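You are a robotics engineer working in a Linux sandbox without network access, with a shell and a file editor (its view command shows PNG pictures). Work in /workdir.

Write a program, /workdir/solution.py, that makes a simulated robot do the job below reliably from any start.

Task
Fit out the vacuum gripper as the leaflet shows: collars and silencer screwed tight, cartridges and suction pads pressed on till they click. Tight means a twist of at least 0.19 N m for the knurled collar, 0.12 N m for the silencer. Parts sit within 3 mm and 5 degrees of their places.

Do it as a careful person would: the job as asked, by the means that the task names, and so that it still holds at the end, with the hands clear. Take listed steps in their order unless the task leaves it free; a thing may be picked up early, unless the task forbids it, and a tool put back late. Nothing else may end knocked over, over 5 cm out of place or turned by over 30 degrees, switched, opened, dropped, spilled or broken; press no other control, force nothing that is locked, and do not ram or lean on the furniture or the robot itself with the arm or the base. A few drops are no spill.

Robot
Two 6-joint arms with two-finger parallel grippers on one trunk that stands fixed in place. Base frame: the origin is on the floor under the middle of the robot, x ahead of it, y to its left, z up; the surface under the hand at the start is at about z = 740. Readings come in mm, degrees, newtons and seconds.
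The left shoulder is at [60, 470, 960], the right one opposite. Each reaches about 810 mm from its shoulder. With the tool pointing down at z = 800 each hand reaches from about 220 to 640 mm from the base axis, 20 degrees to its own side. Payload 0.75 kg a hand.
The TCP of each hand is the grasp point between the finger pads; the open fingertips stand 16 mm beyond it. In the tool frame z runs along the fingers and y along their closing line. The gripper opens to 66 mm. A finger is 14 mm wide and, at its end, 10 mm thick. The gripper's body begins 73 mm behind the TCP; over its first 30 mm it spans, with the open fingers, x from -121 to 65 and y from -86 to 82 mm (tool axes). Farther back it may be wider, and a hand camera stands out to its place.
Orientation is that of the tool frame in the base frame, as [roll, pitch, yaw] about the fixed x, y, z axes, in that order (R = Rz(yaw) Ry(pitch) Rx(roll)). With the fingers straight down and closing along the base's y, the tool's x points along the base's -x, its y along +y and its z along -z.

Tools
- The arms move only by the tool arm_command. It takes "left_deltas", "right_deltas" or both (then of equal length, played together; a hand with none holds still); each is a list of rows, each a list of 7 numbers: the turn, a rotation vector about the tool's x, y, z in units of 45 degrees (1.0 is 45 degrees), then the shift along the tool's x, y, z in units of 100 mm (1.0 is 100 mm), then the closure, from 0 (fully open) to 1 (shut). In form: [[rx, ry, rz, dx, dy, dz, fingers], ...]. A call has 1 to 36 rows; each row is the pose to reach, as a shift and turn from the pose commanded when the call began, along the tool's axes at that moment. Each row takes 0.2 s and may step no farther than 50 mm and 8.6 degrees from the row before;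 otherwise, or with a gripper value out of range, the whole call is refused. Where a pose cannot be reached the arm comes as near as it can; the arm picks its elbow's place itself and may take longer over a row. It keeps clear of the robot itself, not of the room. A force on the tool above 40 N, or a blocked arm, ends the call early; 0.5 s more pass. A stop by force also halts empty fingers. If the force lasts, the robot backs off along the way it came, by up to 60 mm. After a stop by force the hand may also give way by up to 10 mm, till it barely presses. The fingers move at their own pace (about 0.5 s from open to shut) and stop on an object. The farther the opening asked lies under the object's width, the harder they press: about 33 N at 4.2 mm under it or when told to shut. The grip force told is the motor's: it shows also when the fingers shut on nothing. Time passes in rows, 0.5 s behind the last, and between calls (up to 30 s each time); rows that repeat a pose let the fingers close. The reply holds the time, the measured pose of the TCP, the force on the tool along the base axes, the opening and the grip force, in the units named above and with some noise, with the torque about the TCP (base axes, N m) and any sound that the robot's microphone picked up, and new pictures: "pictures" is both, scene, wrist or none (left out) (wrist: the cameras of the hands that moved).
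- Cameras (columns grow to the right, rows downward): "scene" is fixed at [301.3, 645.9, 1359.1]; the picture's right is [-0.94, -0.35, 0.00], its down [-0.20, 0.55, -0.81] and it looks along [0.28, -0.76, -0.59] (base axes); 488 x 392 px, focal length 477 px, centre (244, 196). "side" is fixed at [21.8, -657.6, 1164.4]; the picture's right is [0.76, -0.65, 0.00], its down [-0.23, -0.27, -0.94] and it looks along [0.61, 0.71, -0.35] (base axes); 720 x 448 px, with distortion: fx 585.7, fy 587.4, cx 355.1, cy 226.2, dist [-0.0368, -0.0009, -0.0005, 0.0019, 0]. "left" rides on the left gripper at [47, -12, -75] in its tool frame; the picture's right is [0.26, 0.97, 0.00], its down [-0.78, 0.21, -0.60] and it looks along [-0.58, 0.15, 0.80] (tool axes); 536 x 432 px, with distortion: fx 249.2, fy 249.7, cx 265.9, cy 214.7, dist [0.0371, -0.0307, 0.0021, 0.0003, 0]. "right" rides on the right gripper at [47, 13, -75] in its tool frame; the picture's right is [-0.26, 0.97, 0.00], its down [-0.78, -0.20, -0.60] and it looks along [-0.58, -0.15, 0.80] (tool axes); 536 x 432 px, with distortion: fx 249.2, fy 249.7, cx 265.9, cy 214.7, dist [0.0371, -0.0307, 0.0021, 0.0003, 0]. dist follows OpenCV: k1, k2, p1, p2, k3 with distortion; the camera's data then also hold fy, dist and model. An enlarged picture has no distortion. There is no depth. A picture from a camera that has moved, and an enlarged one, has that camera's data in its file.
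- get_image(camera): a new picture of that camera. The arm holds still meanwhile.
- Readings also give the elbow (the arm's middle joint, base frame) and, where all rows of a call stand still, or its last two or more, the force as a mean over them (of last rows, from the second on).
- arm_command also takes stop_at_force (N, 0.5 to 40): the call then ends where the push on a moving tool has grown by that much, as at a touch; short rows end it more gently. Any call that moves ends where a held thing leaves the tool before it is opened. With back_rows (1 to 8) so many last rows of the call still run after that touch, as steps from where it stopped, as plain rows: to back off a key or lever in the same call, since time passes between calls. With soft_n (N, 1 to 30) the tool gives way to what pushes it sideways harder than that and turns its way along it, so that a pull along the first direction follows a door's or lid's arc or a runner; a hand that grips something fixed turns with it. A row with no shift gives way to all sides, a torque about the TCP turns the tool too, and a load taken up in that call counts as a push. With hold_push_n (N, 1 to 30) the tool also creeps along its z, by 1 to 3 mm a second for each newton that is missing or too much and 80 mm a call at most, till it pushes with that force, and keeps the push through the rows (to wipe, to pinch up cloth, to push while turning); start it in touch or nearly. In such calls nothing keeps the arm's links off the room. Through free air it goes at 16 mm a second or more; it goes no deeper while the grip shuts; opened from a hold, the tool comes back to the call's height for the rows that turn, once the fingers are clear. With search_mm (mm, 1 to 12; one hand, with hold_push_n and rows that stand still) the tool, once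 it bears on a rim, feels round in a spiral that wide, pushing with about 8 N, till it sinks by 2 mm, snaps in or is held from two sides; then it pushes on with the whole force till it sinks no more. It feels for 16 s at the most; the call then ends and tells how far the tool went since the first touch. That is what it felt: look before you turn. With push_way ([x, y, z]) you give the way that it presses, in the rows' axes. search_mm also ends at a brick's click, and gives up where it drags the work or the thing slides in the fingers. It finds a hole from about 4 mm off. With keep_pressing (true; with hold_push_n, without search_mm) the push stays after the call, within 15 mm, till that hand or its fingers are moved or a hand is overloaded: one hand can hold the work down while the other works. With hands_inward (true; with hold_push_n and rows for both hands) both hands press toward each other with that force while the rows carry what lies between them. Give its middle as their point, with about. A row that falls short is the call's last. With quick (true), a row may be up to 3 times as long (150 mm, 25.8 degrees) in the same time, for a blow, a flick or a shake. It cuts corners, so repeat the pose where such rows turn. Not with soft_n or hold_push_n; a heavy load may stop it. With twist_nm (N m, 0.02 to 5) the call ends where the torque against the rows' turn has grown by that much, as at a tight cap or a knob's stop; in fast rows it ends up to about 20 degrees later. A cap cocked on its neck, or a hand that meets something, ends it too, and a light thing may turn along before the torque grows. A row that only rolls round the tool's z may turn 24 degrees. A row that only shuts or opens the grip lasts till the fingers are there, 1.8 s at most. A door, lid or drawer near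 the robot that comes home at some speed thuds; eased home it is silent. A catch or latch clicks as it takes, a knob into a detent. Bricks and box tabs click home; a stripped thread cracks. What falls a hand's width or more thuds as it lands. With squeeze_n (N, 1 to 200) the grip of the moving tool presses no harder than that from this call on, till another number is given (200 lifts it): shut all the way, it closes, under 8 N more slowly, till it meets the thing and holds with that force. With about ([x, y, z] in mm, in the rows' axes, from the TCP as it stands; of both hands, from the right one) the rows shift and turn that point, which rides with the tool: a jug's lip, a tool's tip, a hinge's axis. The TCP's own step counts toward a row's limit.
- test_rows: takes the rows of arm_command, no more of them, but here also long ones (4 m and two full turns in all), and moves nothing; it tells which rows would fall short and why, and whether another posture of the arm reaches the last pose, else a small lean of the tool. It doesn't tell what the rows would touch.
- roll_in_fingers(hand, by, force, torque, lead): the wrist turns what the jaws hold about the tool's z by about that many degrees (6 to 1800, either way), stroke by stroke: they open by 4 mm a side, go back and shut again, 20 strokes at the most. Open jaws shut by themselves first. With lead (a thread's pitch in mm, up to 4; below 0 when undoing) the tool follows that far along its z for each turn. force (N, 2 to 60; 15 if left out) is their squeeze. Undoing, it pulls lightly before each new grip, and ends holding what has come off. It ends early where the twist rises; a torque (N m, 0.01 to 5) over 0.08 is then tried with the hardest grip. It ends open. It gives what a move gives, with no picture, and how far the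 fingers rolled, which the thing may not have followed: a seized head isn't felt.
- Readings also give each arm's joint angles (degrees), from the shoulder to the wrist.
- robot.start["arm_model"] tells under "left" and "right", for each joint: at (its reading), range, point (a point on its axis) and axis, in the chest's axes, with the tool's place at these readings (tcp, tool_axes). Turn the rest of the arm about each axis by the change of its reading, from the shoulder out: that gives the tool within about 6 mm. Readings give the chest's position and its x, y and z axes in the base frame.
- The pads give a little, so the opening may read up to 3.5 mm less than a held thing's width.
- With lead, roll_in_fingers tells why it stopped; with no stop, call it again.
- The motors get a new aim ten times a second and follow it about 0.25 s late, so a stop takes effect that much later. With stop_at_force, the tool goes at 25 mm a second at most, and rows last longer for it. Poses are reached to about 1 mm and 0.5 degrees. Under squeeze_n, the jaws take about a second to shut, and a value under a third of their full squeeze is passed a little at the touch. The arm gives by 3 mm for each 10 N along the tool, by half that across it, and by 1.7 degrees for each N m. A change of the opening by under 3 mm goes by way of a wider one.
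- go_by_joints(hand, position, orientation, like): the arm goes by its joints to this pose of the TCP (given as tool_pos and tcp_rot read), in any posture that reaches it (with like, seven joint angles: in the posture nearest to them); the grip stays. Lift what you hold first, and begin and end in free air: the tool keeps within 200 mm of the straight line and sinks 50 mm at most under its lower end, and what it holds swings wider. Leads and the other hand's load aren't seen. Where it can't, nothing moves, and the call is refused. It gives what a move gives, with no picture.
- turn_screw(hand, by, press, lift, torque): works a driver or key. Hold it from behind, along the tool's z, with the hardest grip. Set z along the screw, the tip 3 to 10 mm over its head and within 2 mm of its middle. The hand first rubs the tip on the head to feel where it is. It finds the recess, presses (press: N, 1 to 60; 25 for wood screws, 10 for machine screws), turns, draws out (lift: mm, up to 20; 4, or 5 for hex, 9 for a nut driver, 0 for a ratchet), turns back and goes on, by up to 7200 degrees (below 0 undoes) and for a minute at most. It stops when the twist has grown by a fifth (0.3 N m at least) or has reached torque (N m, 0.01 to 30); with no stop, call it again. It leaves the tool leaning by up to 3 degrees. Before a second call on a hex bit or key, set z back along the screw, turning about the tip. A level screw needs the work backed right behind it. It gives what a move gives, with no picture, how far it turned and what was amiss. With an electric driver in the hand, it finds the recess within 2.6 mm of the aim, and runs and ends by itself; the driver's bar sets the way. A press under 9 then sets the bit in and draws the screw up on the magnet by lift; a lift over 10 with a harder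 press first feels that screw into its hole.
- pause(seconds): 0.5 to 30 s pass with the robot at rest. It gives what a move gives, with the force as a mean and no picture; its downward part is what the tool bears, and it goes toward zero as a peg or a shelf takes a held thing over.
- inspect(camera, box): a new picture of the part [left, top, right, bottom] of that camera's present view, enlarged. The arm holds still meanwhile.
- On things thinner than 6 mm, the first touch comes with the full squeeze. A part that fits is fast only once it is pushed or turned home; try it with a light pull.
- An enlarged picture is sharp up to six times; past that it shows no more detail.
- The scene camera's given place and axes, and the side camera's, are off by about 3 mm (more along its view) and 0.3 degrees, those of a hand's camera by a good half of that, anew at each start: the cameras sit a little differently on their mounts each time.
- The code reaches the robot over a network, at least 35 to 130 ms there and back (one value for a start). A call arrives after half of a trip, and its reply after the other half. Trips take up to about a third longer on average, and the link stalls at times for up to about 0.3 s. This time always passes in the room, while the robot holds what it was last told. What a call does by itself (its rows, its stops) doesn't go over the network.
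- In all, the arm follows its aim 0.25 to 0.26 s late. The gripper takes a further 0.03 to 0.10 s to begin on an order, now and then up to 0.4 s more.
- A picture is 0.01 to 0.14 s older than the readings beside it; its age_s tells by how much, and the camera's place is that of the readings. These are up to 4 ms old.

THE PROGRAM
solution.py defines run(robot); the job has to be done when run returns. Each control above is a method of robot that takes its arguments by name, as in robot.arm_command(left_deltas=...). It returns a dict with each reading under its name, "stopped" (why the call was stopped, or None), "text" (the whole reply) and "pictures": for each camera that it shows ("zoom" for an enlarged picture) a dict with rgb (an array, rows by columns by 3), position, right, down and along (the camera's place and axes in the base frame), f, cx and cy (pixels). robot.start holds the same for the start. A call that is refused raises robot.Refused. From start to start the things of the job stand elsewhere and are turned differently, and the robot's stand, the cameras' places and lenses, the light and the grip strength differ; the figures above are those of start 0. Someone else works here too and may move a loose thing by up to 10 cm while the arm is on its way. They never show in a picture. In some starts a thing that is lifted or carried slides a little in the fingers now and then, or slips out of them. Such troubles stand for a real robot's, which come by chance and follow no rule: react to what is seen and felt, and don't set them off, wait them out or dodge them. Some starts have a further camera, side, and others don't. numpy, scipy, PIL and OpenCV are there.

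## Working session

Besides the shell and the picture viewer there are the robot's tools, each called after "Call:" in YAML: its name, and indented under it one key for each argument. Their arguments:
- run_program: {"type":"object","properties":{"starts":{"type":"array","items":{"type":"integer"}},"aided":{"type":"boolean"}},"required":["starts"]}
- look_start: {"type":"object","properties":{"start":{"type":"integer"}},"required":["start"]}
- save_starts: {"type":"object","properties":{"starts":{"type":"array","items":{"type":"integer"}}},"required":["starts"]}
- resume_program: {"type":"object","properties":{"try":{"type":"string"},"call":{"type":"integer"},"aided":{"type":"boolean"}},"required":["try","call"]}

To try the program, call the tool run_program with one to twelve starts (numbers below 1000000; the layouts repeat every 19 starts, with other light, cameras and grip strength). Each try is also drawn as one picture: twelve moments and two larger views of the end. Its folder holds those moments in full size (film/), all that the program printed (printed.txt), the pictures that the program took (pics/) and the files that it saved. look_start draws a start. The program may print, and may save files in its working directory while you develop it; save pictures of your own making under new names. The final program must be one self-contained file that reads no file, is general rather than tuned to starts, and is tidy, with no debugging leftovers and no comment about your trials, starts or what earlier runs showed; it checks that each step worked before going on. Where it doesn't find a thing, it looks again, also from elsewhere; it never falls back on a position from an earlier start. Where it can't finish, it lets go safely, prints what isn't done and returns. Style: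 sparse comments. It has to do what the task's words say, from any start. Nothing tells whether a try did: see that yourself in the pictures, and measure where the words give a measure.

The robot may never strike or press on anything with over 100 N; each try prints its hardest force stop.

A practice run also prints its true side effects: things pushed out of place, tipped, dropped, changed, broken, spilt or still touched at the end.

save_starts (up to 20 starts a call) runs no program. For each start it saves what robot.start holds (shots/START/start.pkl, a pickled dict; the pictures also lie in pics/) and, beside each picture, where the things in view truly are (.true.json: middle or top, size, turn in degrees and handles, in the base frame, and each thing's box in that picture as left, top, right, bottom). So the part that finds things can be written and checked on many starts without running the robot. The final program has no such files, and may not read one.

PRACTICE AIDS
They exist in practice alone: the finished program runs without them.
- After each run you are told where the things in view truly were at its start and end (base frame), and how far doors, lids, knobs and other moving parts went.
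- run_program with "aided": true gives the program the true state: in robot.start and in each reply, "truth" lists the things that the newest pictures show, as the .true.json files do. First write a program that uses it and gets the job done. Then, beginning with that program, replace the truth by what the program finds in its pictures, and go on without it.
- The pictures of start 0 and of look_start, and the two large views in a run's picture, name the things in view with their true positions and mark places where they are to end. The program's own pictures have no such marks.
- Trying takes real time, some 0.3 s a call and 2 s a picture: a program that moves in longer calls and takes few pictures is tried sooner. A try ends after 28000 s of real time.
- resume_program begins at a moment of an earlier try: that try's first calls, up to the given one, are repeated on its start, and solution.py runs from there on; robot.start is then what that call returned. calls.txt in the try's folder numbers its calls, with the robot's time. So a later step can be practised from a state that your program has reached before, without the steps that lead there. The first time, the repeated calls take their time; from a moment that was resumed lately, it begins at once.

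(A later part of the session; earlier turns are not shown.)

```bash
cd /workdir && cat src/f_arm.py src/g_bench.py
```

```text
# ---------------------------------------------------------------- arms

# Friction lets each joint lag its command by PLAY; its weight adds SAG times as much.
PLAY = np.array([0.16, 0.98, 0.38, 0.1, 0.2, 0.17]) * DEG
SAG = np.array([0, 1.2, 1.0, 0, 0.2, 0])
LOCAL = np.array([1.2, 1.2, 1.2, 0.4 * DEG, 0.4 * DEG, 0.4 * DEG])
FINE = [0, 1, 4]
SPAN = 66.0
REACH, STEADY_REACH = 599.0, 583.0
WRIST = np.array([0.0, 0.0, -200.0])
TRUNK = 195.0
TWISTED, SLIPPED = "torque grew", "left the tool"


class Trouble(Exception):
    """A step that did not work."""


def cross_matrix(v):
    return np.array([[0, -v[2], v[1]], [v[2], 0, -v[0]], [-v[1], v[0], 0]])


def lean(heading, tilt):
    """Fingers down, their tips tilted away along heading, the camera on the near side."""
    return rot(UP * heading) @ rot([0, np.pi - tilt, 0])


def moved(T, by):
    return frame(T[:3, :3], T[:3, 3] + by)


def raised(T, height):
    return moved(T, UP * height)


def between(A, B, mm, degrees):
    d = gap(B, A)
    n = int(max(np.linalg.norm(d[:3]) / mm, np.linalg.norm(d[3:]) / (degrees * DEG))) + 1
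    return [nudge(A, d * (k + 1) / n) for k in range(n)]


class Chain:
    """The arm as its motors reckon it."""

    def __init__(self, model, chest):
        self.joints = [k for k, (lo, hi) in enumerate(model["range"]) if hi > lo]
        self.at, self.range = (np.radians(model[k])[self.joints] for k in ("at", "range"))
        self.points = apply(chest, model["point"])[self.joints]
        self.axes = unit(np.array(model["axis"])[self.joints] @ chest[:3, :3].T)
        self.tool = chest @ frame(Rotation.from_matrix(np.transpose(model["tool_axes"])).as_matrix(), model["tcp"])

    def forward(self, q):
        """The tool's pose and its Jacobian."""
        R, t, axes, points = np.eye(3), np.zeros(3), np.zeros((6, 3)), np.zeros((6, 3))
        for k in range(6):
            axes[k], points[k] = R @ self.axes[k], R @ self.points[k] + t
            R = R @ rot(self.axes[k] * (q[k] - self.at[k]))
            t = points[k] - R @ self.points[k]
        T = frame(R, t) @ self.tool
        return T, np.vstack([np.cross(axes, T[:3, 3] - points).T, axes.T])


class Arm:
    """Moves one hand to true poses: takes up the play in its joints and learns how its readings err."""

    def __init__(self, robot, side):
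        start = robot.start
        self.robot, self.side = robot, side
        self.chain = Chain(start["arm_model"][side], frame(np.transpose(start["chest axes"]), start["chest position"]))
        self.q = self.aim = np.radians(start[side + "_joint angles"])[self.chain.joints]
        self.closure = 0.0
        self.error = np.zeros(15)
        self.doubt = np.diag(np.r_[np.array([1.5, 1.5, 1.5, 2.5, 2.5, 2.5]) * DEG, 7, 7, 4, LOCAL] ** 2)
        self.read(start)
        told = frame(Rotation.from_euler("xyz", start[side + "_tcp_rot"], degrees=True).as_matrix(),
                     start[side + "_tool_pos"])
        self.mount = inv(told) @ View(start["pictures"][side]).pose
        self.roll_way = np.sign(self.chain.axes[5] @ self.chain.tool[:3, 2])
        self.held = self.hold = None
        self.clicked = False

    def read(self, reply):
        q = np.radians(reply[self.side + "_joint angles"])[self.chain.joints]
        self.forget(abs(q - self.q))
        self.q, self.opening = q, reply[self.side + "_opening"]
        self.push = reply[self.side + "_wrist_force"][2]
        if self.push < 5:
            self.aim = np.clip(self.aim, q - self.slack(q), q + self.slack(q))
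        self.twist = -self.chain.forward(q)[0][:3, 2] @ reply[self.side + "_ft_torque"]

    def forget(self, travel):
        kept = np.exp(-np.linalg.norm(travel * [3, 3, 3, 2, 2, 1]) - 0.02 * (travel.max() > 0.2 * DEG))
        fade = np.r_[np.ones(9), np.full(6, kept)]
        self.error *= fade
        self.doubt = self.doubt * np.outer(fade, fade) + np.diag(
            np.r_[travel * 0.01 * DEG * [1, 1, 1, 2, 2, 0.2], 0, 0, 0, (1 - kept ** 2) * LOCAL ** 2])

    def true(self, q):
        T, J = self.chain.forward(q + self.error[:6])
        return nudge(T, self.error[9:] + np.r_[self.error[6:9], 0, 0, 0]), J

    @property
    def pose(self):
        return self.true(self.q)[0]

    @property
    def shoulder(self):
        return self.chain.points[1] + self.error[6:9]

    @property
    def rolled(self):
        return self.roll_way * self.q[5] / DEG

    def eye_doubt(self):
        """The camera's pose, how it hangs on the errors, and its covariance."""
        T, J = self.true(self.q)
        eye, shift = T @ self.mount, np.eye(6)
        shift[:3, 3:] = -cross_matrix(eye[:3, 3] - T[:3, 3])
        H = shift @ np.c_[J, np.eye(6)[:, :3], np.eye(6)]
        return eye, H, H @ self.doubt @ H.T

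    def learn(self, seen, spread):
        """Takes in where a picture has put the camera."""
        for _ in range(3):
            eye, H, S = self.eye_doubt()
            K = self.doubt @ H.T @ np.linalg.inv(S)
            self.error += K @ gap(seen, eye)
        self.doubt -= K @ (S - np.linalg.inv(np.linalg.inv(spread) + np.linalg.inv(S))) @ K.T

    def distance(self, point):
        return np.linalg.norm(point - self.shoulder)

    def stretch(self, T):
        return self.distance(apply(T, WRIST))

    def drawn_in(self, T):
        """T, moved level towards the shoulder as far as the reach asks for."""
        d = apply(T, WRIST) - self.shoulder
        over = max(np.hypot(*d[:2]) - np.sqrt(REACH ** 2 - d[2] ** 2), 0)
        return moved(T, -over * unit(d * [1, 1, 0]))

    def solve(self, T, q=None):
        """Joint angles for T, near q or else in the arm's usual posture."""
        if q is None:
            out = apply(T, WRIST) - self.shoulder
            turn = np.arctan2(out[1], out[0])
            q = np.array([turn * np.sign(self.chain.axes[0][2]), 0.4, 1.3, 0, 1.3, 0])
            q[5] = self.roll_way * rotvec(self.chain.forward(q)[0][:3, :3].T @ T[:3, :3])[2]
        for _ in range(25):
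            at, J = self.true(q)
            miss = gap(T, at)
            if np.linalg.norm(miss * [1, 1, 1, 200, 200, 200]) < 0.02:
                return q
            step = np.linalg.lstsq(J, miss, rcond=None)[0]
            q = np.clip(q + step * min(1, 0.25 / abs(step).max()), *self.chain.range.T)
        raise Trouble("the %s hand cannot reach there" % self.side)

    def at_ease(self, T):
        """Whether T is reached with the wrist bent, clear of the trunk, and the joints clear of their ends."""
        try:
            q = self.solve(T)
        except Trouble:
            return False
        free = abs(q[:, None] - self.chain.range).min()
        return apply(T, WRIST)[0] > TRUNK and q[4] > 18 * DEG and abs(q[3]) < 95 * DEG and free > 2.5 * DEG

    def slack(self, q):
        out = np.hypot(*(apply(self.chain.forward(q)[0], WRIST) - self.chain.points[1])[:2])
        return PLAY * [1, out / 530, 1, 1, 1, 1]

    def play(self, aims, **options):
        """Commands these joint angles, one after the other."""
        goals = [self.chain.forward(aim - SAG * self.slack(aim))[0] for aim in [self.aim, *aims]]
        poses = goals[:1]
        for goal in goals[1:]:
            poses += between(poses[-1], goal, 48, 23.5 if "twist_nm" in options else 8.4)
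        for k in range(0, len(poses) - 1, 36):
            steps = [inv(poses[k]) @ T for T in poses[k + 1:k + 37]]
            rows = [[*map(float, np.r_[rotvec(T[:3, :3]) / (45 * DEG), T[:3, 3] / 100]), self.closure] for T in steps]
            reply = self.robot.arm_command(**{self.side + "_deltas": rows}, **options)
            self.aim = aims[-1]
            self.read(reply)
            self.clicked |= any(sound in str(reply.get("heard")) for sound in ("snap", "click"))
            if reply["stopped"] or "search_mm" in options:
                self.aim = self.q + SAG * self.slack(self.q)
                ends = (TWISTED, SLIPPED) if "twist_nm" in options else ()
                if "search_mm" in options or any(end in reply["stopped"] for end in ends):
                    break
                raise Trouble(reply["stopped"])
        return reply

    def drive(self, path):
        """Goes through joint angles, each joint led by its play."""
        reached, aims = self.q, [self.aim]
        for q in path:
            moves = abs(q - reached) > 0.025 * DEG
            aims.append(np.where(moves, q + self.slack(q) * np.sign(q - reached), aims[-1]))
            reached = np.where(moves, q, reached)
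        self.play(aims[1:])

    def joints_along(self, poses, q):
        path = [q]
        for T in poses:
            path.append(self.solve(T, path[-1]))
        return path

    def line(self, *goals, mm=10.0):
        poses = [self.pose]
        for T in goals:
            poses += between(poses[-1], self.drawn_in(T), mm, 5)
        self.drive(self.joints_along(poses[1:], self.q)[1:])

    def shift(self, point, step, lead=0.9):
        """Moves a point (tool axes) a little, by waist, shoulder and wrist alone."""
        T, J = self.true(self.q)
        J = J[:3] - cross_matrix(T[:3, :3] @ point) @ J[3:]
        by = np.zeros(6)
        by[FINE] = np.linalg.solve(J[:, FINE], step)
        slack = self.slack(self.q)
        way = np.sign(by) * (abs(by) > 0.2 * slack)
        start = self.aim + lead * way * np.clip(slack - way * (self.aim - self.q), 0, 2 * slack)
        self.play([start + by / 2, start + by])

    def roll(self, to, pace, twist=5.0):
        """Rolls the wrist alone to that angle. Tells what ended it early, if anything did."""
        by = np.eye(6)[5] * self.roll_way * (to - self.rolled) * DEG
        n = int(min(abs(to - self.rolled) / pace + 1, 36))
        return self.play([self.aim + by * (k + 1) / n for k in range(n)], twist_nm=twist)["stopped"] or ""

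    def fingers(self, opening, **options):
        self.closure = float(np.clip(1 - opening / SPAN, 0, 1))
        self.play([self.aim], **options)

    def picture(self):
        view = View(self.play([self.aim], pictures="wrist")["pictures"][self.side])
        view.fingers = [apply(inv(self.mount), V) for V in finger_pieces(self.opening)]
        return view


# ---------------------------------------------------------------- the bench

class Thing:
    """Something on the bench. Its place is given on its base, or in the room if it has none."""

    def __init__(self, kind, place, base=None, free=None):
        self.kind, self.place, self.base, self.free = kind, place, base, free
        self.fumbles = 0

    @property
    def pose(self):
        return self.base.pose @ self.place if self.base else self.place

    @property
    def shape(self):
        return SHAPES[self.kind]


class Bench:
    """What stands where, kept up to date from the pictures."""

    def __init__(self, robot):
        self.robot = robot
        self.frame, self.leaflet = Thing("frame", None), Thing("leaflet", None)
        self.boards = [Thing(kind, None) for kind in STOCK]
        self.things = [self.frame, self.leaflet] + self.boards
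        for board in self.boards:
            self.things += [Thing(kind, flat(x, y, 0, z), board) for kind, x, y, z in STOCK[board.kind]]
        self.lost = []

    def put(self, part, place, base=None):
        part.place, part.base, part.free = place, base, None if base else on_table(2.5, 5 * (slant(place) > 45))
        self.things.append(part)

    def lose(self, part):
        if part in self.things:
            self.things.remove(part)
        self.lost.append(part)

    def group(self, root):
        return [root] + [t for t in self.things if t.base is root]

    def items(self, root):
        return [(t.shape, HERE if t is root else t.place) for t in self.group(root)]

    def snap(self, camera):
        return View(self.robot.get_image(camera=camera)["pictures"][camera])

    def survey(self, more_views):
        """Finds fixture, boards and leaflet in the scene picture, or else in one of the further views."""
        self.scene = self.first_scene = self.snap("scene")
        for view in chain([self.scene], more_views):
            for root in [self.frame, *self.boards, self.leaflet]:
                if root.place is None:
                    yaws = np.arange(-60, 61, 2) if root is self.leaflet else np.arange(0, 360, 6)
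                    area = ((700, 0), (200, 360)) if root is self.leaflet else ((480, 0), (240, 480))
                    score, place = find(view, self.items(root), *area, yaws * DEG)
                    if score > (0.5 if view is self.scene else 0.42):
                        root.place = place
                        if root in self.boards:
                            root.free = on_table(4, 1.5) if view is self.scene else on_table(10, 3)
            missing = [t.kind for t in self.things if t.place is None]
            if not missing:
                return
        raise Trouble("the %s is not to be found" % missing[0])

    def follow_boards(self):
        """Looks whether a board has been moved."""
        view = self.scene = self.snap("scene")
        for board in self.boards:
            yaws = rotvec(board.place[:3, :3])[2] + np.arange(-48, 49, 4) * DEG
            score, place = find(view, self.items(board), board.place[:2, 3], (130, 130), yaws)
            if score > 0.3:
                board.place, board.free = place, on_table(4, 1.5)

    def calibrate(self, arm):
        """Finds how the camera sits on the hand, from the fingers in its picture."""
        view = arm.picture()
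        view.fingers = ()
        free = np.diag([2.2] * 3 + [0.2 * DEG] * 3)
        fit = Fit(view, arm.mount, free, [Body(HERE, [(finger_shape(arm.opening), HERE)])]).run(4)
        if fit.score > 0.55:
            arm.mount = fit.eye

    def look(self, arm, view=None):
        """Corrects the hand's pose, and those of the loose things. Tells how well each thing shows."""
        view = view or arm.picture()
        eye, _, S = arm.eye_doubt()
        roots = [t for t in self.things if t.base is None and t is not self.leaflet]
        free = np.linalg.cholesky(S)
        screens = [(self.leaflet.shape, self.leaflet.pose)]
        if arm.held:
            screens.append((arm.held.shape, arm.pose @ arm.hold))
        fit = Fit(view, eye, free, [Body(t.place, self.items(t), t.free) for t in roots], screens).run()
        if fit.score < 0.42:
            return {}
        arm.learn(fit.eye, 4 * free @ fit.spread[:6, :6] @ free.T)
        shown = {}
        for k, root in enumerate(roots):
            share, count = fit.support(k)
            if root.free is not None and share > 0.4 and count > 20:
                root.place = fit.poses[k]
                if root in self.boards:
                    root.free = on_table(1.0, 0.4)
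            for j, thing in enumerate(self.group(root)):
                share, count = fit.support(k, j)
                if count > 15:
                    shown[thing] = share
        return shown

    def look_at_grip(self, arm, view):
        """Corrects how the held part sits between the fingers. True if it is seen there."""
        pivot = frame(None, PINCH)
        fits = []
        for loose in (1, 3):
            free = np.diag([1.2 * loose, 0.3, 1.2 * loose, 1.0 * DEG, 3 * loose * DEG])
            body = Body(pivot, [(arm.held.shape, inv(pivot) @ arm.hold)], np.vstack([free, np.zeros(5)]))
            fits.append(Fit(view, arm.mount, np.zeros((6, 0)), [body], margin=0.008).run())
        fit = fits[fits[1].score > fits[0].score + 0.1]
        if fit.score > 0.35:
            arm.hold = fit.poses[0] @ inv(pivot) @ arm.hold
        return fit.score > 0.35

    def gauge(self, arm, part):
        """Corrects how high a fitted part sits and how it leans. True if it is seen there."""
        spec, view = PARTS[part.kind], arm.picture()
        self.look(arm, view)
        screens = [(t.shape, t.pose) for t in self.group(self.frame) if t is not part]
        pivot, loose, fits = frame(None, UP * 6), (4 if spec.clicks else 0.5) * DEG, []
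        for height in {part.place[2, 3], TOP + spec.rest, TOP + spec.home}:
            body = Body(self.frame.pose @ flat(*part.place[:2, 3], 0, height) @ pivot, [(part.shape, inv(pivot))],
                        np.diag([0.8, 0.8, 3, loose, loose, 0])[:, :5])
            fits.append(Fit(view, arm.pose @ arm.mount, np.zeros((6, 0)), [body], screens).run())
        fit = max(fits, key=lambda fit: fit.score)
        if fit.score < (0.3 if spec.pitch else 0.4):
            return False
        seen = inv(self.frame.pose) @ fit.poses[0] @ inv(pivot)
        part.place = frame(seen[:3, :3], (*part.place[:2, 3], seen[2, 3]))
        return True

    def close_up(self, point):
        """An enlarged scene picture round a point."""
        view = self.scene
        middle = np.clip(view.pixels(apply(inv(view.pose), [point]))[0], (100, 75), view.size - (100, 75))
        box = np.r_[middle - (100, 75), middle + (100, 75)].astype(int).tolist()
        return View(self.robot.inspect(camera="scene", box=box)["pictures"]["zoom"])

    def level(self, point):
        """The height of the surface under a point."""
        tops = [TABLE]
        for thing in [self.frame] + self.boards:
            p = apply(inv(thing.pose), point)[:2]
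            tops += [TABLE + b[5] for b in thing.shape.boxes if (b[:2] < p).all() and (p < b[3:5]).all()]
        return max(tops)

    def sightings(self, view, part, centre, span):
        """The poses in which the picture may show a stray part, the likeliest first."""
        eye, found = view.pose[:3, 3], []
        for rest, yaws in resting_ways(part.kind):
            for pose in hunt(view, [(part.shape, rest)], centre, (span, span), yaws, 8, 2.5):
                for height in (0, 8, 14, 26, TOP):
                    foot = pose[:3, 3] + (eye - pose[:3, 3]) * height / (eye[2] - TABLE)
                    if abs(self.level(foot) - foot[2]) < 2:
                        T = frame(pose[:3, :3], foot) @ rest
                        score, weight, T = self.match(view, part, T, on_table(3, 8 * (len(yaws) > 1)))
                        if self.vacant(part, T):
                            found.append((score * min(2 * weight, 1) - 0.4 * self.unchanged(part, T), T))
        return [T for _, T in sorted(found, key=first, reverse=True)]

    def vacant(self, part, pose):
        """Whether the part's axis, in that pose, keeps out of all known things."""
        P = apply(pose, np.linspace(3, PARTS[part.kind].height - 3, 5)[:, None] * UP)
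        return all(t.shape.distance(apply(inv(t.pose), P)).min() > 0 for t in self.things)

    def unchanged(self, part, pose):
        """The share of a part in that pose where the scene picture is still as it was at first."""
        view, spec = self.scene, PARTS[part.kind]
        P = apply(pose, [(x, y, u * spec.height) for x in (-4, 4) for y in (-4, 4) for u in (0.25, 0.45, 0.65, 0.85)])
        eye = view.pose[:3, 3]
        hidden = np.any([t.shape.hides(apply(inv(t.pose), P), apply(inv(t.pose), eye)) for t in self.things], 0)
        at = view.pixels(apply(inv(view.pose), P)).astype(np.float32)[None]
        change = view.tone - self.first_scene.tone
        change = np.linalg.norm(change - np.median(change, (0, 1)), axis=2)
        return np.mean((cv2.remap(change, at, None, cv2.INTER_LINEAR, borderValue=9)[0] < 1.2) & ~hidden)

    def taken(self, view, point):
        """Whether a known part shows at that point of the picture."""
        eye = view.pose[:3, 3]
        rays = [apply(t.pose, UP * PARTS[t.kind].height / 2) - eye for t in self.things if t.kind in PARTS]
        return any(np.linalg.norm(np.cross(ray, unit(point - eye))) < 12 for ray in rays)

    def match(self, view, part, pose, free):
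        """How well the picture shows the part near that pose, how much that counts, and the pose that it shows."""
        spec, screens = PARTS[part.kind], [(t.shape, t.pose) for t in self.things]
        fit = Fit(view, view.pose, np.zeros((6, 0)), [Body(pose, [(part.shape, HERE)], free)], screens).run(0)
        score, middle = fit.score, apply(fit.poses[0], UP * spec.height / 2)
        if not score or self.taken(view, middle):
            return 0.0, 0.0, pose
        points, plain = innards(part.kind)
        P = apply(fit.poses[0], points)
        painted = P[fit.visible(P, screens + [(plain, fit.poses[0])])]
        if spec.hue and len(painted) > 2:
            score += 0.5 * (view.tinted(spec.hue, apply(inv(view.pose), painted)).mean() - 0.8)
        sharp = view.focal[0] / np.linalg.norm(middle - view.pose[:3, 3])
        return score, min(len(fit.hits) / 45, 3 * fit.visible(P, screens).mean(), 1) * min(sharp, 1) ** 2, fit.poses[0]

    def bare_table(self, points, margin):
        """Which of the points had only the table's own colour round them in the scene picture."""
        view = self.scene
        hue, depth, _ = cv2.split(cv2.cvtColor(cv2.blur(view.rgb, (3, 3)).astype(np.float32) / 255, cv2.COLOR_RGB2HSV))
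        a = np.arange(16) * np.pi / 8
        ring = np.vstack([np.c_[np.cos(a), np.sin(a), 0 * a] * margin * u for u in (0.3, 0.65, 1)])
        at = view.pixels(apply(inv(view.pose), (np.array(points)[:, None] + ring).reshape(-1, 3))).astype(np.float32)
        hue, depth = (cv2.remap(m, at.reshape(len(points), -1, 2), None, cv2.INTER_NEAREST) for m in (hue, depth))
        return ((abs(hue - np.median(hue)) < 30) & (depth > 0.4 * np.median(depth))).mean(1)
```

```bash
cd /workdir && cat src/h_plan.py src/h_stray.py
```

```text
# ---------------------------------------------------------------- planning

TRAVEL = TABLE + 195
GAPE = 14.0
HEADINGS = (0, 8, -8, 16, -16, 25, -25, 40, -40, 60, -60, 85, -85)
NEAR_SPOTS, FAR_SPOTS = (-110, 160, 150, 15), (-210, 220, 270, 30)
ROLL_POINT = PINCH * [0, 0, 1]


def pinch_pose(point, R, pinch=PINCH):
    return frame(R, point - R @ pinch)


def tip_depth(R, opening):
    """How far the open fingertips' lowest corner lies under the point where they pinch."""
    corners = np.array([TIP_NEAR, TIP_FAR]) * (1, 0, 1) - PINCH
    return (corners @ -R[2]).max() + abs(R[2, 1]) * opening / 2


def extent(part, pose):
    """The heights of the lowest and the highest point of a part."""
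    spec = PARTS[part.kind]
    ends = apply(pose, [(0, 0, 0), (0, 0, spec.height)])[:, 2]
    round_side = spec.width / 2 * np.sin(slant(pose) * DEG)
    return ends.min() - round_side, ends.max() + round_side


def bearing(arm, point):
    return np.arctan2(*(point - arm.shoulder)[1::-1])


def shaft(arm, T):
    """The way from T up to the height of travel."""
    rise = max(TRAVEL - apply(T, PINCH)[2], 0.0)
    return [arm.drawn_in(raised(T, h)) for h in np.linspace(0, rise, int(np.ceil(rise / 24)) + 1)]


def room(bench, arm, poses, opening, without=(), rise=0.0):
    """The least room that the hand has to spare in these poses, and as it rises from them."""
    P, keep = hand_points(arm.side, opening)
    least = 30.0
    for T in poses:
        W = apply(T, P)
        least = min(least, (W[:, 2] - TABLE - keep).min())
        for thing in bench.things:
            if least < 0:
                break
            if thing not in without:
                Q, (low, high) = apply(inv(thing.pose), W), thing.shape.bounds
                near = ((Q > low - (15, 15, 15 + rise)) & (Q < high + 15)).all(1)
                if near.any():
                    least = min(least, (thing.shape.distance(Q[near], rise) - keep[near]).min())
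    return least


def covered(bench, part, pose):
    """Whether a part in that pose would meet the fixture on its way up."""
    spec, (low, high) = PARTS[part.kind], extent(part, pose)
    ends = apply(inv(bench.frame.pose), apply(pose, [(0, 0, 0), (0, 0, spec.height)]) * [1, 1, 0] + UP * high)
    return low < TABLE + 30 and bench.frame.shape.distance(ends, TOP).min() < spec.width / 2 + 2


@dataclass
class Grip:
    """How the fingers meet a part: their angle to its axis, the height on it, and how far their tips pass the axis."""
    angle: float
    height: float
    depth: float = 0.0

    def leans(self, arm, pose):
        """The ways in which the hand can be turned for it, each with its cost."""
        if not self.depth:
            ahead = bearing(arm, apply(pose, UP * self.height))
            return [(0.05 * abs(turn), lean(ahead + turn * DEG, self.angle * DEG)) for turn in HEADINGS]
        ways = [pose[:3, :3] @ lean(spin * DEG, self.angle * DEG) for spin in range(0, 360, 12)]
        return [(40 * (1 + R[2, 2]) + 40 * abs(R[2, 1]), R) for R in ways if R[2, 2] < -0.33 and abs(R[2, 1]) < 0.6]


@dataclass
class Stance:
    """A pose of the hand, its pinching point in the part's axes, and the step aside to where the way up is free."""
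    cost: float = np.inf
    pose: np.ndarray = None
    point: np.ndarray = None
    aside: np.ndarray = None


def stance(bench, arm, part, pose, grip, rise, bound=np.inf, backs=(0,)):
    """The best way to hold the part in that pose with that grip, and to lift it by rise."""
    opening, floor, best = PARTS[part.kind].width + GAPE, extent(part, pose)[0], Stance(bound)
    leans = sorted(grip.leans(arm, pose), key=first)
    for back in backs if floor < TABLE + 30 else (0,):
        for effort, R in leans:
            if effort + 0.5 * back >= best.cost:
                break
            point = apply(pose, UP * grip.height) + R[:, 2] * grip.depth
            point[2] = max(point[2], floor + tip_depth(R, opening) + 1.0)
            T = pinch_pose(point, R)
            aside = back * unit((0.05 * R[:, 0] - R[:, 2]) * [1, 1, 0]) + UP * min(back, 9)
            stretch = max(arm.stretch(T), arm.stretch(raised(T, rise)))
            cost = effort + 0.4 * max(stretch - 572, 0) + 0.5 * back
            if stretch < REACH - 8 and cost < best.cost and not covered(bench, part, moved(pose, aside)):
                way_up = [moved(T, aside), arm.drawn_in(moved(T, aside + UP * 48))]
                spare = room(bench, arm, way_up, opening, [part], 48)
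                if spare > 0 and back:
                    spare = min(spare, room(bench, arm, [T, moved(T, aside / 2)], opening, [part]))
                cost += 2 * max(3 - spare, 0) + 4 * part.fumbles * max(8 - spare, 0)
                if spare > 0 and cost < best.cost and arm.at_ease(T) and arm.at_ease(shaft(arm, T)[-1]):
                    best = Stance(cost, T, apply(inv(pose), point), aside)
    return best


def grips(part, start, end):
    """The grips, each with its cost, with which a part may be taken from one pose to the other."""
    spec = PARTS[part.kind]
    if standing(start) and standing(end):
        return [(extra + tilt + 2 * max(tilt - 39, 0), Grip(tilt, height))
                for extra, height in ((0, spec.pinch), (20, spec.high)) if height for tilt in range(0, 52, 3)]
    height = spec.height - 6 if standing(end) else spec.height / 2
    return [(0, Grip(angle, height, 5)) for angle in range(-174, 180, 6)]


def carry_plan(bench, arm, part, start, end, rise, bound=np.inf):
    """The cheapest way for one hand to take the part from one pose to another: its cost, and the two stances."""
    best = (bound, None, None)
    for base, grip in grips(part, start, end):
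        if base < best[0] and grip.leans(arm, end):
            A = stance(bench, arm, part, start, grip, 25, best[0] - base, (0, 14, 28))
            if A.pose is not None:
                B = stance(bench, arm, part, end, grip, rise, best[0] - base - A.cost)
                if B.pose is not None:
                    best = (base + A.cost + B.cost, A, B)
    return best


def screw_plan(bench, arm, part, point):
    """The pose in which the hand is to turn the part, its cost, how far it may roll each way, and how wide it opens."""
    for tilt in range(0, 33):
        T = pinch_pose(point, lean(bearing(arm, point), tilt * DEG), ROLL_POINT)
        if arm.stretch(T) < STEADY_REACH:
            for half, gape in ((140, GAPE + 8), (140, GAPE), (90, GAPE), (50, GAPE)):
                poses = [T @ flat(0, 0, a * DEG) for a in np.linspace(-half, half, 11)]
                opening = PARTS[part.kind].width + gape
                if room(bench, arm, poses, opening, [part]) > -1:
                    return tilt + 500 / half, T, half, opening - 2
    return np.inf, None, 0, 0


def clear_spots(bench, part, grid=NEAR_SPOTS, margin=16):
    """Places on the bare table, round the fixture, with room for the part."""
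    near, far, wide, step = grid
    margin += PARTS[part.kind].width / 2
    P = apply(bench.frame.pose, [(x, y, 0) for x in range(near, far, step) for y in range(-wide, wide + 1, step)])
    clear = bench.bare_table(P, margin) > 0.9
    for thing in bench.things:
        if thing is not part:
            for h in (5, 45):
                clear &= thing.shape.distance(apply(inv(thing.pose), P + UP * h)) > margin
    return P[clear]


def righting(bench, arms, part):
    """The next carry towards standing a fallen part up, if there is one: hand, part and end pose.

    A part goes from upside down to lying to upright. Where there is no way to the next of these, it is first
    moved, as it lies, to where there is one.
    """
    spec, pose = PARTS[part.kind], part.pose
    leaning = frame(rot((0, spec.topples * DEG, 0)), UP * spec.width / 2 * np.sin(spec.topples * DEG))
    now, then = (spec.lying, leaning) if slant(pose) > 45 else (spec.upside_down, spec.lying)

    def ends(arm, start, stage, rest):
        turns = (90, -90, 150, -150, 45, -45, 0) if slant(rest) > 1 else (0,)
        poses = (stage @ flat(0, 0, turn * DEG) @ rest for turn in turns)
        return (end for end in poses if carry_plan(bench, arm, part, start, end, 14)[1])

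    spots = [p for p in clear_spots(bench, part, FAR_SPOTS, 30) if p[0] > TRUNK + 140]
    stages = [(arm, flat(*spot[:2], bearing(arm, spot), TABLE))
              for arm in sorted(arms, key=lambda arm: arm.distance(pose[:3, 3]))
              for spot in sorted(spots, key=lambda p: abs(arm.distance(p) - 520))[:12:2]]
    for rest, (arm, stage), start in product((then, now), stages, [pose] + [pose @ spec.upside_down] * spec.reversible):
        for end in ends(arm, start, stage, rest):
            if rest is then or next(ends(arm, end, stage, then), None) is not None:
                part.place = start
                return arm, part, end
    return None


# ---------------------------------------------------------------- looking for a stray part

class Guess(Thing):
    """A pose that a stray part may have, with the marks that pictures give it."""

    def __init__(self, kind, place, base=None):
        super().__init__(kind, place, base)
        self.marks, self.peers = [(0.3, 0.3)], 0

    @property
    def middle(self):
        return apply(self.pose, UP * PARTS[self.kind].height / 2)

    @property
    def worth(self):
        scores, weights = np.transpose(self.marks)
        return scores @ weights / weights.sum() + 0.06 * (self.base is not None)


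class Stray:
    """All the guesses at where a part is, each weighed in all the pictures."""

    def __init__(self, bench, part, seat):
        self.bench, self.part, self.views = bench, part, []
        self.guesses = [Guess(kind, flat(x, y, 0, z), board)
                        for board in bench.boards for kind, x, y, z in STOCK[board.kind] if kind == part.kind]
        if part.kind == seat.kind:
            heights = {PARTS[part.kind].rest, PARTS[part.kind].home}
            self.guesses += [Guess(part.kind, flat(*seat.at, 0, TOP + height), bench.frame) for height in heights]

    @property
    def best(self):
        return max(self.guesses, key=lambda guess: guess.worth)

    def mark(self, guess, view):
        score, weight, pose = self.bench.match(view, self.part, guess.pose, np.eye(6)[:, :3] * 2)
        if not guess.base and not view.fingers:
            score -= 0.4 * self.bench.unchanged(self.part, pose)
        guess.marks.append((score, weight * (1 if view.fingers else 0.5)))

    def weigh(self, view, centre, span, peering=False):
        """Takes in a picture, which may also suggest new guesses within span of centre."""
        for pose in self.bench.sightings(view, self.part, centre, span)[:5]:
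            guess = Guess(self.part.kind, pose)
            guess.peers = max([0] + [g.peers for g in self.guesses if np.linalg.norm(g.middle - guess.middle) < 40])
            self.guesses.append(guess)
            for earlier in self.views:
                self.mark(guess, earlier)
        self.views.append(view)
        for guess in self.guesses:
            self.mark(guess, view)
            guess.peers += peering and np.linalg.norm((guess.middle - centre)[:2]) < 40
```

```bash
cd /workdir && cat src/i_hand.py
```

```text
# ---------------------------------------------------------------- handling

class Hand(Arm):
    """An arm that picks up, fits and screws, looking as it goes."""

    def __init__(self, robot, side, bench):
        super().__init__(robot, side)
        self.bench = bench
        out = np.sign(self.shoulder[1]) * 60 * DEG
        self.rest = frame(lean(out, 0), self.shoulder + rot(UP * out) @ (250, 0, 80))

    def at(self, point):
        return apply(self.pose, point)

    @property
    def foot(self):
        return self.hold[:3, 3]

    def grips(self, part):
        return -6 < self.opening - PARTS[part.kind].width < 4

    def gape(self, part):
        self.closure = 1 - (PARTS[part.kind].width + GAPE * (1 if standing(part.pose) else 0.65)) / SPAN

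    def travel(self, T, above=0.0):
        """Goes up, over and down to that height above T."""
        up = self.joints_along(shaft(self, self.pose)[1:], self.q)
        down = self.joints_along(shaft(self, raised(T, above))[1:], self.solve(self.drawn_in(raised(T, above))))[::-1]
        far = np.linalg.norm(gap(self.true(up[-1])[0], self.true(down[0])[0])[:3])
        n = int(max(far / 38, abs(up[-1] - down[0]).max() / (7 * DEG))) + 2
        self.drive(up[1:] + [self.aloft(q) for q in np.linspace(up[-1], down[0], n)[1:]] + down[1:])

    def aloft(self, q):
        """The joint angles q, or those of a higher pose if the hand dips too low there."""
        T = self.true(q)[0]
        dip = TRAVEL - 20 - apply(T, hand_points(self.side, SPAN)[0])[:, 2].min()
        return self.solve(self.drawn_in(raised(T, dip)), q) if dip > 0 else q

    def park(self):
        if np.linalg.norm(gap(self.pose, self.rest)[:3]) > 50:
            self.travel(self.rest)

    def approach(self, T, above):
        """Comes to that height above T, by the short way if it is close by."""
        if np.linalg.norm((self.at(PINCH) - apply(T, PINCH))[:2]) < 15:
            rise = max(apply(T, PINCH)[2] + above + 12 - self.at(PINCH)[2], 0)
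            self.line(raised(self.pose, rise), raised(T, above + 12))
        else:
            self.travel(T, above + 25)
            self.bench.look(self)
        self.line(raised(T, above))

    def lower(self, point, goal, within=0.8, tries=12, under=3.0):
        """Comes down till the point (tool axes) is at goal, or that little under it, steering it in on the way."""
        for _ in range(tries):
            miss = goal - self.at(point)
            if -1.2 < miss[2] < under and np.linalg.norm(miss[:2]) < within or self.push > 7 and miss[2] > -4:
                break
            if self.push > (7 if np.linalg.norm(miss[:2]) > 5 else 13):
                raise Trouble("the %s hand met something" % self.side)
            dz = np.clip(0.7 * miss[2], -12, 0) if miss[2] < under - 1 else 0.5 * miss[2]
            self.shift(point, np.r_[0.9 * miss[:2], dz])

    def lift(self, height):
        """Rises plumb, in short steps."""
        goal = self.at(PINCH) + UP * height
        for _ in range(int(height / 5) + 2):
            miss = goal - self.at(PINCH)
            if miss[2] > 3:
                self.shift(PINCH, np.r_[0.8 * miss[:2], min(miss[2], 6 if miss[2] > height - 10 else 14)], 1.0)

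    def sink(self, goal, force, past=4.0, click=False):
        """Lowers the held part till it pushes that hard, clicks, or is that far past goal."""
        for _ in range(26):
            miss = goal - self.at(self.foot)
            if self.push > force or miss[2] > past or click and self.clicked:
                break
            if self.push < 5:
                self.shift(self.foot, np.r_[0.8 * miss[:2], np.clip(0.4 * miss[2], -8, -2.5)])
            else:
                self.shift(self.foot, np.r_[np.clip(miss[:2], -2, 2), -3.5], 0)

    def seek(self):
        """Feels round on a rim till the held part sinks in."""
        down = self.pose[:3, :3].T @ -UP
        self.play([self.aim] * 3, hold_push_n=7, search_mm=4, push_way=down.tolist())

    def ease(self):
        """Takes the push off what the hand bears on."""
        if self.push > 4:
            self.play([(self.aim + self.q) / 2, self.q])
        for _ in range(3):
            if self.push > 5:
                self.shift(PINCH, UP * self.push, 0)

    def regard(self):
        view = self.picture()
        self.bench.look(self, view)
        if not self.bench.look_at_grip(self, view) and not self.grips(self.held):
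            raise Trouble("the %s has left the fingers" % self.held.kind)

    def see(self, part):
        if self.bench.look(self).get(part, 0) < 0.25:
            self.bench.lose(part)
            raise Trouble("the %s is not where it was" % part.kind)

    def pinch(self, part, stance):
        """Comes down on the part, with the tool turned as in the stance, and shuts the fingers on it."""
        point = apply(part.pose, stance.point)
        over = extent(part, part.pose)[1] - point[2]
        self.line(pinch_pose(point + stance.aside * [1, 1, 0] + UP * (over + 14), stance.pose[:3, :3]))
        self.see(part)
        point = apply(part.pose, stance.point)
        part.fumbles += 1
        self.lower(PINCH, point + (stance.aside if stance.aside.any() else UP * (over + 3)), 1.8)
        self.lower(PINCH, point)
        self.ease()
        self.fingers(0, squeeze_n=200)
        if not self.grips(part):
            self.bench.lose(part)
            raise Trouble("the fingers did not close on the %s" % part.kind)
        hold, middle = inv(self.pose) @ part.pose, UP * stance.point[2]
        R = rot(np.cross(hold[:3, 2], hold[:3, 2] * [1, 0, 1]) * (slant(part.pose) > 45)) @ hold[:3, :3]
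        self.held, self.hold = part, pinch_pose(apply(hold, middle) * [1, 0, 1], R, middle)
        self.bench.things.remove(part)
        self.clicked, part.fumbles = False, 0

    def take_out(self, aside):
        """Lifts the held part off its pin, and out from under the fixture if it stands there."""
        if aside.any():
            self.lift(aside[2] + 1)
            self.lower(PINCH, self.at(PINCH) + aside * [1, 1, 0], 2, 4)
        self.lift(22)

    def aligned(self, foot, axis=UP):
        """The pose in which the held part lies along that axis from foot."""
        R = rot(np.cross((self.pose @ self.hold)[:3, 2], axis)) @ self.pose[:3, :3]
        return pinch_pose(foot, R, self.foot)

    def bring(self, foot, T, axis=UP):
        """Carries the part to just above foot."""
        self.travel(pinch_pose(foot, T[:3, :3], self.foot), 38)
        self.regard()
        self.line(self.aligned(foot + UP * 14, axis), mm=8)
        self.regard()

    def let_go(self, place, base=None):
        part, self.held = self.held, None
        self.bench.put(part, place, base)
        self.fingers(PARTS[part.kind].width + GAPE)

    def set_down(self, end, T):
        """Leaves the held part on the table in that pose."""
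        foot = end[:3, 3]
        self.bring(foot, T, end[:3, 2])
        self.lower(self.foot, foot + UP * 3, 3)
        self.sink(foot, 5.5)
        self.ease()
        x, y, z = self.at(self.foot)
        if z > foot[2] + 7:
            raise Trouble("the %s does not come down on the table" % self.held.kind)
        self.let_go(flat(x, y, 0, TABLE) if standing(end) else frame(end[:3, :3], (x, y, foot[2])))

    def entered(self, seat):
        """Whether the held part is in its hole or on its post. In doubt it looks."""
        spec = PARTS[seat.kind]
        mouth = seat.point(spec.mouth)
        if not self.clicked and (spec.depth < 5 or -5 < self.at(self.foot)[2] - mouth[2] < -1):
            self.regard()
        off = self.at(self.foot) - mouth
        return self.clicked or off[2] < -min(4.0, 0.55 * spec.depth) and np.linalg.norm(off[:2]) < 4.5

    def insert(self, seat, T):
        """Starts the held part into its hole or onto its post."""
        mouth = seat.point(PARTS[seat.kind].mouth)
        self.bring(mouth, T)
        for _ in range(4):
            self.clicked = False
            self.lower(self.foot, mouth + UP * 3.5, under=np.inf)
            self.sink(mouth, 5.5, 5.5)
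            if self.entered(seat):
                return
            self.seek()
            if self.entered(seat):
                return
            self.ease()
            self.lift(16)
            self.regard()
            self.line(self.aligned(mouth + UP * 12), mm=6)
            self.regard()
        raise Trouble("the %s does not go in" % seat.kind)

    def press(self, seat):
        """Takes the held part down to where it rests, or till it clicks, and lets go."""
        spec = PARTS[seat.kind]
        if spec.clicks:
            self.sink(seat.point(spec.rest), 26, 8, click=True)
        self.sink(seat.point(spec.rest), 12 if spec.clicks else 5.5)
        if spec.depth > 5:
            self.ease()
        seat.part = self.held
        self.let_go(flat(*seat.at, 0, max(self.at(self.foot)[2] - TABLE, TOP + spec.rest)), self.bench.frame)

    def straighten(self, seat):
        """Moves the top of the held part over its seat, and lets go."""
        spec = PARTS[seat.kind]
        top = apply(self.hold, UP * spec.height)
        self.lower(top, np.r_[seat.point(0)[:2], self.at(top)[2] - 1], 0.5, 6)
        seat.part = self.held
        self.let_go(flat(*seat.at, 0, TOP + spec.home), self.bench.frame)

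    def gauge(self, part):
        """Rises clear of the fitted part, leans back to see it from the side, and looks how it sits."""
        spec = PARTS[part.kind]
        clear = self.drawn_in(raised(self.pose, apply(part.pose, UP * (spec.height + 16))[2] - self.at(PINCH)[2]))
        for tilt in (24, 16, 0):
            T = pinch_pose(apply(clear, PINCH), clear[:3, :3] @ rot([0, min(slant(clear) - tilt, 0) * DEG, 0]))
            if room(self.bench, self, [T], spec.width + GAPE) > 2:
                break
        self.line(clear, T, mm=8)
        return self.bench.gauge(self, part)

    def centre(self, point, clearance):
        """Brings the open fingers round that point of a part, from above if they have strayed from it."""
        if np.linalg.norm((point - self.at(ROLL_POINT))[:2]) > 7:
            self.lift(point[2] + clearance - self.at(ROLL_POINT)[2])
            self.lower(ROLL_POINT, point + UP * clearance, 2)
        self.lower(ROLL_POINT, point, 1.4, 6)

    def screw(self, part):
        """Runs the part down its thread with a light grip, and tightens it with a firm one. True once it is tight."""
        spec = PARTS[part.kind]
        _, T, half, opening = screw_plan(self.bench, self, part, apply(part.pose, UP * spec.turn_at))
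        clearance = spec.height - spec.turn_at + 14
        self.closure = 1 - opening / SPAN
        self.approach(T, clearance)
        if not self.bench.gauge(self, part):
            self.see(part)
        firm, twist, stops = False, spec.twist, 0
        for stroke in range(int(spec.turns * 360 / half) + 14):
            if stroke:
                self.roll(-50 if firm else -half, 23)
            self.centre(apply(part.pose, UP * spec.turn_at), clearance)
            self.fingers(0, squeeze_n=200 if firm else spec.light)
            if not self.grips(part):
                raise Trouble("the fingers did not close on the %s" % part.kind)
            start = self.rolled
            ended = self.roll(-5, 3, twist) if firm else self.roll(half, 15, 0.4 * spec.twist)
            part.place[2, 3] = max(part.place[2, 3] - (self.rolled - start) / 380 * spec.pitch, TOP + spec.home)
            if firm and TWISTED in ended:
                stops += 1
            elif firm:
                firm, twist = False, max(0.88 * twist, spec.tight)
            else:
                firm = bool(ended) or part.place[2, 3] <= TOP + spec.home
            self.fingers(opening)
            off = (apply(part.pose, UP * spec.turn_at) - self.at(ROLL_POINT)) * [1, 1, 0]
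            if np.linalg.norm(off) > 3.5:
                self.lower(ROLL_POINT, self.at(ROLL_POINT) + off, 2, 4)
            if stops > 1:
                break
        self.roll(0, 23)
        return stops > 1

    def withdraw(self):
        """Backs off upward after a mishap. It keeps a part that it still holds."""
        self.ease()
        self.play([self.aim])
        if self.held and not self.grips(self.held):
            self.held.place, self.held.base = self.pose @ self.hold, None
            self.bench.lose(self.held)
            self.held = None
        if not self.held and self.closure == 1 and self.opening > 5:
            self.fingers(self.opening + GAPE)
        if self.at(PINCH)[2] < TRAVEL - 30:
            self.lift(25)
            self.line(raised(self.pose, TRAVEL - self.at(PINCH)[2]), mm=20)
```

```bash
cd /workdir && cat src/j_job.py src/y_run.py
```

```text
# ---------------------------------------------------------------- the job

RELAY_COST = 36.0
PEERS = [(0, 15), (30, 130), (-30, 70)]


class Seat:
    """A place on the fixture, and the part that is in it."""

    def __init__(self, bench, kind, at):
        self.bench, self.kind, self.at = bench, kind, at
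        self.part, self.home, self.done, self.looks = None, False, False, 0

    def point(self, height):
        return apply(self.bench.frame.pose, (*self.at, TOP + height))

    def goal(self, spot=None):
        """The pose that a part is to be taken to, and how far it has to come straight down."""
        spec = PARTS[self.kind]
        return (frame(None, self.point(spec.rest)), spec.depth + 14) if spot is None else (spot, 14)


class Job:
    def __init__(self, robot):
        self.robot, self.bench = robot, Bench(robot)
        self.hands = [Hand(robot, side, self.bench) for side in ("left", "right")]
        self.seats = [Seat(self.bench, kind, at) for kind, at in LEAFLET]
        self.faults = (Trouble, robot.Refused, ValueError, cv2.error)
        self.load = None

    def alone(self, hand):
        """Gets the other hand out of the way."""
        self.hands[hand is self.hands[0]].park()
        return hand

    def nearest(self, point):
        return min(self.hands, key=lambda hand: hand.distance(point))

    def overviews(self):
        """Pictures of the whole bench from wherever one can be had."""
        for camera in ("side", "scene"):
            if camera in self.robot.start["pictures"]:
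                yield self.bench.snap(camera)
        for hand in self.hands:
            for turn in (0, 25):
                heading = -np.sign(hand.shoulder[1]) * (25 + turn) * DEG
                self.alone(hand).travel(frame(lean(heading, 0), hand.shoulder + rot(UP * heading) @ (340, 0, 100)))
                yield hand.picture()
            hand.park()

    def prepare(self):
        for hand in self.hands:
            hand.travel(hand.rest)
        self.bench.survey(self.overviews())
        for hand in self.hands:
            self.bench.calibrate(hand)
        for hand in self.hands[::-1]:
            self.alone(hand)
            for back, turn, tilt in ((40, 25, 20), (15, -15, 12)):
                middle = apply(self.bench.frame.pose, (0, 0, 190))
                R = lean(bearing(hand, middle) + turn * DEG, tilt * DEG)
                hand.travel(pinch_pose(middle + back * unit((hand.shoulder - middle) * [1, 1, 0]), R))
                self.bench.look(hand)

    def route(self, seat):
        """The next carry towards filling the seat: hand, part, and its pose on the table if it is to be put there."""
        parts = [t for t in self.bench.things if t.kind == seat.kind and t.base is not self.bench.frame]
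        if not parts:
            raise Trouble("no %s is to be found" % seat.kind)
        loose = sorted((t for t in parts if t.base is None), key=lambda t: standing(t.pose))
        if loose and not standing(loose[0].pose):
            carry = righting(self.bench, self.hands, loose[0])
        else:
            carry = self.supply(seat, loose or parts)
        return carry or self.make_way((loose or parts)[0])

    def supply(self, seat, parts):
        """The best carry of one of the parts, straight to the seat or to a spot from which it gets there."""
        bench, (end, rise) = self.bench, seat.goal()
        best, taker = (np.inf, None), self.nearest(end[:3, 3])
        for hand, part in product(self.hands, parts):
            cost, A, _ = carry_plan(bench, hand, part, part.pose, end, rise, best[0])
            if A is not None:
                best = (cost, (hand, part, None))
        pairs = sorted(product(self.hands, parts), key=lambda pair: pair[0].distance(pair[1].pose[:3, 3]))
        for giver, part in pairs[:3] if best[0] > RELAY_COST else ():
            spots = sorted(clear_spots(bench, part), key=lambda p: max(giver.distance(p), taker.distance(p)))
            for spot in (frame(None, p) for p in spots[:12]):
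                cost, A, _ = carry_plan(bench, taker, part, spot, end, rise, best[0] - RELAY_COST + 15)
                if A is not None:
                    more, A, _ = carry_plan(bench, giver, part, part.pose, spot, 14)
                    best = min(best, (RELAY_COST + 0.5 * (cost + more), (giver, part, spot)), key=first)
            if best[1]:
                break
        return best[1]

    def make_way(self, wanted):
        """A carry that takes a neighbour of the wanted part off its board, to where it is not in the way."""
        bench, point = self.bench, wanted.pose[:3, 3]
        stock = [(np.linalg.norm(t.pose[:3, 3] - point), t) for t in bench.things if t.base in bench.boards]
        for part in (t for apart, t in sorted(stock, key=first) if 0 < apart < 120):
            hand = self.nearest(part.pose[:3, 3])
            spots = [p for p in clear_spots(bench, part, FAR_SPOTS, 30) if np.linalg.norm(p - point) > 160]
            for spot in (frame(None, p) for p in sorted(spots, key=lambda p: abs(hand.distance(p) - 480))[:6]):
                if carry_plan(bench, hand, part, part.pose, spot, 14)[1]:
                    return hand, part, spot
        raise Trouble("there is no way to get at the %s" % wanted.kind)

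    def grasp(self, hand, part, end, rise, height=None):
        """Has the hand pinch the part so that it can take it to end. Gives the two stances."""
        self.alone(hand).gape(part)
        for looked in (False, True):
            _, A, B = carry_plan(self.bench, hand, part, part.pose, end, rise)
            if A is None:
                raise Trouble("the %s is out of reach" % part.kind)
            if not looked or np.linalg.norm(gap(A.pose, hand.pose)[3:]) > 45 * DEG:
                over = extent(part, part.pose)[1] - apply(A.pose, PINCH)[2]
                hand.travel(moved(A.pose, A.aside), over + (45 if slant(A.pose) < 45 else 28))
                hand.see(part)
        if height:
            A.point = UP * height
        hand.pinch(part, A)
        return A, B

    def fetch(self, seat):
        hand, part, spot = self.route(seat)
        A, B = self.grasp(hand, part, *seat.goal(spot))
        self.load = hand, spot, B.pose
        hand.take_out(A.aside)

    def deliver(self, seat):
        hand, spot, T = self.load
        if not hand.grips(hand.held):
            raise Trouble("the %s has left the fingers" % hand.held.kind)
        if spot is None:
            hand.insert(seat, T)
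            hand.press(seat)
            self.check(seat, hand, hand.clicked)
        else:
            hand.set_down(spot, T)

    def set_right(self, seat):
        """Grips a fitted part anew, to press it farther or to take its lean out."""
        spec, part, end = PARTS[seat.kind], seat.part, seat.part.pose
        hand = min(self.hands, key=lambda hand: carry_plan(self.bench, hand, part, end, end, 14)[0])
        _, B = self.grasp(hand, part, end, 14, spec.height - 7 if seat.home else None)
        self.load, seat.part = (hand, None, B.pose), None
        if seat.home:
            hand.straighten(seat)
        else:
            hand.press(seat)
        self.check(seat, hand, seat.home or hand.clicked)

    def tighten(self, seat):
        point = apply(seat.part.pose, UP * PARTS[seat.kind].turn_at)
        cost, hand = min(((screw_plan(self.bench, h, seat.part, point)[0], h) for h in self.hands), key=first)
        if not np.isfinite(cost):
            raise Trouble("the %s is out of reach" % seat.kind)
        self.check(seat, hand, self.alone(hand).screw(seat.part))

    def check(self, seat, hand, felt):
        """Judges a step by the click or twist that was felt, and by how the part is seen to sit."""
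        spec, part = PARTS[seat.kind], seat.part
        seat.home = felt
        if not hand.gauge(part):
            self.bench.lose(part)
            raise Trouble("the %s is not seen in its place" % seat.kind)
        high = part.place[2, 3] - TOP - spec.home
        seat.home = high < 2 + 0.4 * felt * seat.looks and (felt or not spec.pitch)
        seat.done = seat.home and slant(part.place) < 2.5 + 0.3 * seat.looks
        seat.looks += 1

    def peer(self, point, turn=0, back=15):
        """A picture of that point from the nearest hand."""
        hand = self.alone(self.nearest(point))
        heading = bearing(hand, point) + turn * DEG
        hand.closure = 0.0
        hand.travel(pinch_pose(point * [1, 1, 0] + rot(UP * heading) @ (-back, 0, TRAVEL), lean(heading, 0)))
        view = hand.picture()
        self.bench.look(hand, view)
        view.pose = hand.pose @ hand.mount
        return view

    def sweep(self, point):
        """Pictures to look for a stray in, from the scene camera and then from the hands."""
        around = [point + 230 * rot(UP * a * DEG)[0] for a in range(0, 360, 60)]
        yield self.bench.close_up(point), point, 160
        yield self.peer(point), point, 100
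        for p in around:
            yield self.bench.close_up(p), p, 160
        for turn in (40, -40):
            middle = self.bench.frame.pose[:3, 3]
            yield self.peer(middle, turn, 200), middle, 130
        for p in around[::2] + around[1::2]:
            yield self.peer((2 * p + point) / 3), (2 * p + point) / 3, 100

    def search(self, part, seat):
        """Finds a part again: on a pin or in a hole, or wherever it has come to lie."""
        stray = Stray(self.bench, part, seat)
        for sight in self.sweep(part.pose[:3, 3] * [1, 1, 0] + UP * TABLE):
            stray.weigh(*sight)
            while stray.best.worth > 0.42 and stray.best.peers < len(PEERS):
                point, way = stray.best.middle, PEERS[stray.best.peers]
                stray.weigh(self.peer(point, *way), point * [1, 1, 0] + UP * TABLE, 50, peering=True)
                if stray.best.peers > 1 and stray.best.worth > 0.62:
                    break
            if stray.best.peers > 1 and stray.best.worth > 0.52:
                break
        if stray.best.peers and stray.best.worth > 0.42:
            self.bench.put(part, stray.best.place, stray.best.base)
            if part.base is self.bench.frame:
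                seat.part = part

    def recover(self, seat):
        """Backs off, and finds out where things are now."""
        for hand in self.hands:
            hand.withdraw()
        if self.bench.lost:
            for hand in self.hands:
                hand.park()
            self.bench.follow_boards()
            while self.bench.lost:
                part = self.bench.lost.pop()
                if part is seat.part:
                    seat.part = None
                self.search(part, seat)

    def step(self, seat):
        spec = PARTS[seat.kind]
        if any(hand.held for hand in self.hands):
            self.deliver(seat)
        elif not seat.part:
            self.fetch(seat)
        elif spec.pitch:
            self.tighten(seat)
        else:
            self.set_right(seat)

    def fill(self, seat):
        mishaps, upset = 0, False
        for _ in range(30):
            try:
                if upset:
                    self.recover(seat)
                    upset = False
                self.step(seat)
            except self.faults as why:
                self.report(why)
                mishaps, upset = mishaps + 1, True
            if seat.done or mishaps > 9:
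                break

    def report(self, why):
        print("hitch:", why)

    def put_away(self, hand):
        """Stands the part that the hand still holds on a clear spot."""
        part, grip = hand.held, Grip(slant(hand.hold), PARTS[hand.held.kind].pinch)
        for spot in sorted(clear_spots(self.bench, part), key=hand.distance):
            way = stance(self.bench, hand, part, frame(None, spot), grip, 14)
            if way.pose is not None and standing(hand.pose @ hand.hold):
                return hand.set_down(frame(None, spot), way.pose)
        hand.sink(hand.at(hand.foot) * [1, 1, 0] + UP * TABLE, 5.5)
        hand.let_go(hand.pose @ hand.hold)

    def clear_hands(self):
        """Leaves both hands empty and away from the work."""
        for hand in self.hands:
            for _ in range(3):
                try:
                    hand.withdraw()
                    if hand.held:
                        self.put_away(hand)
                        hand.withdraw()
                    hand.park()
                    break
                except self.faults as why:
                    self.report(why)

    def work(self):
        """Fills the seats in the leaflet's order, but puts nothing on top of a part that is not done."""
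        self.prepare()
        for k, seat in enumerate(self.seats):
            if all(under.done for under in self.seats[:k] if under.at == seat.at):
                self.fill(seat)
                if not seat.done:
                    self.clear_hands()


def run(robot):
    job = Job(robot)
    try:
        job.work()
    except job.faults as why:
        job.report(why)
    job.clear_hands()
    undone = ["%s at %s" % (seat.kind, seat.at) for seat in job.seats if not seat.done]
    print("not done: " + ", ".join(undone) if undone else "all parts are fitted")
```

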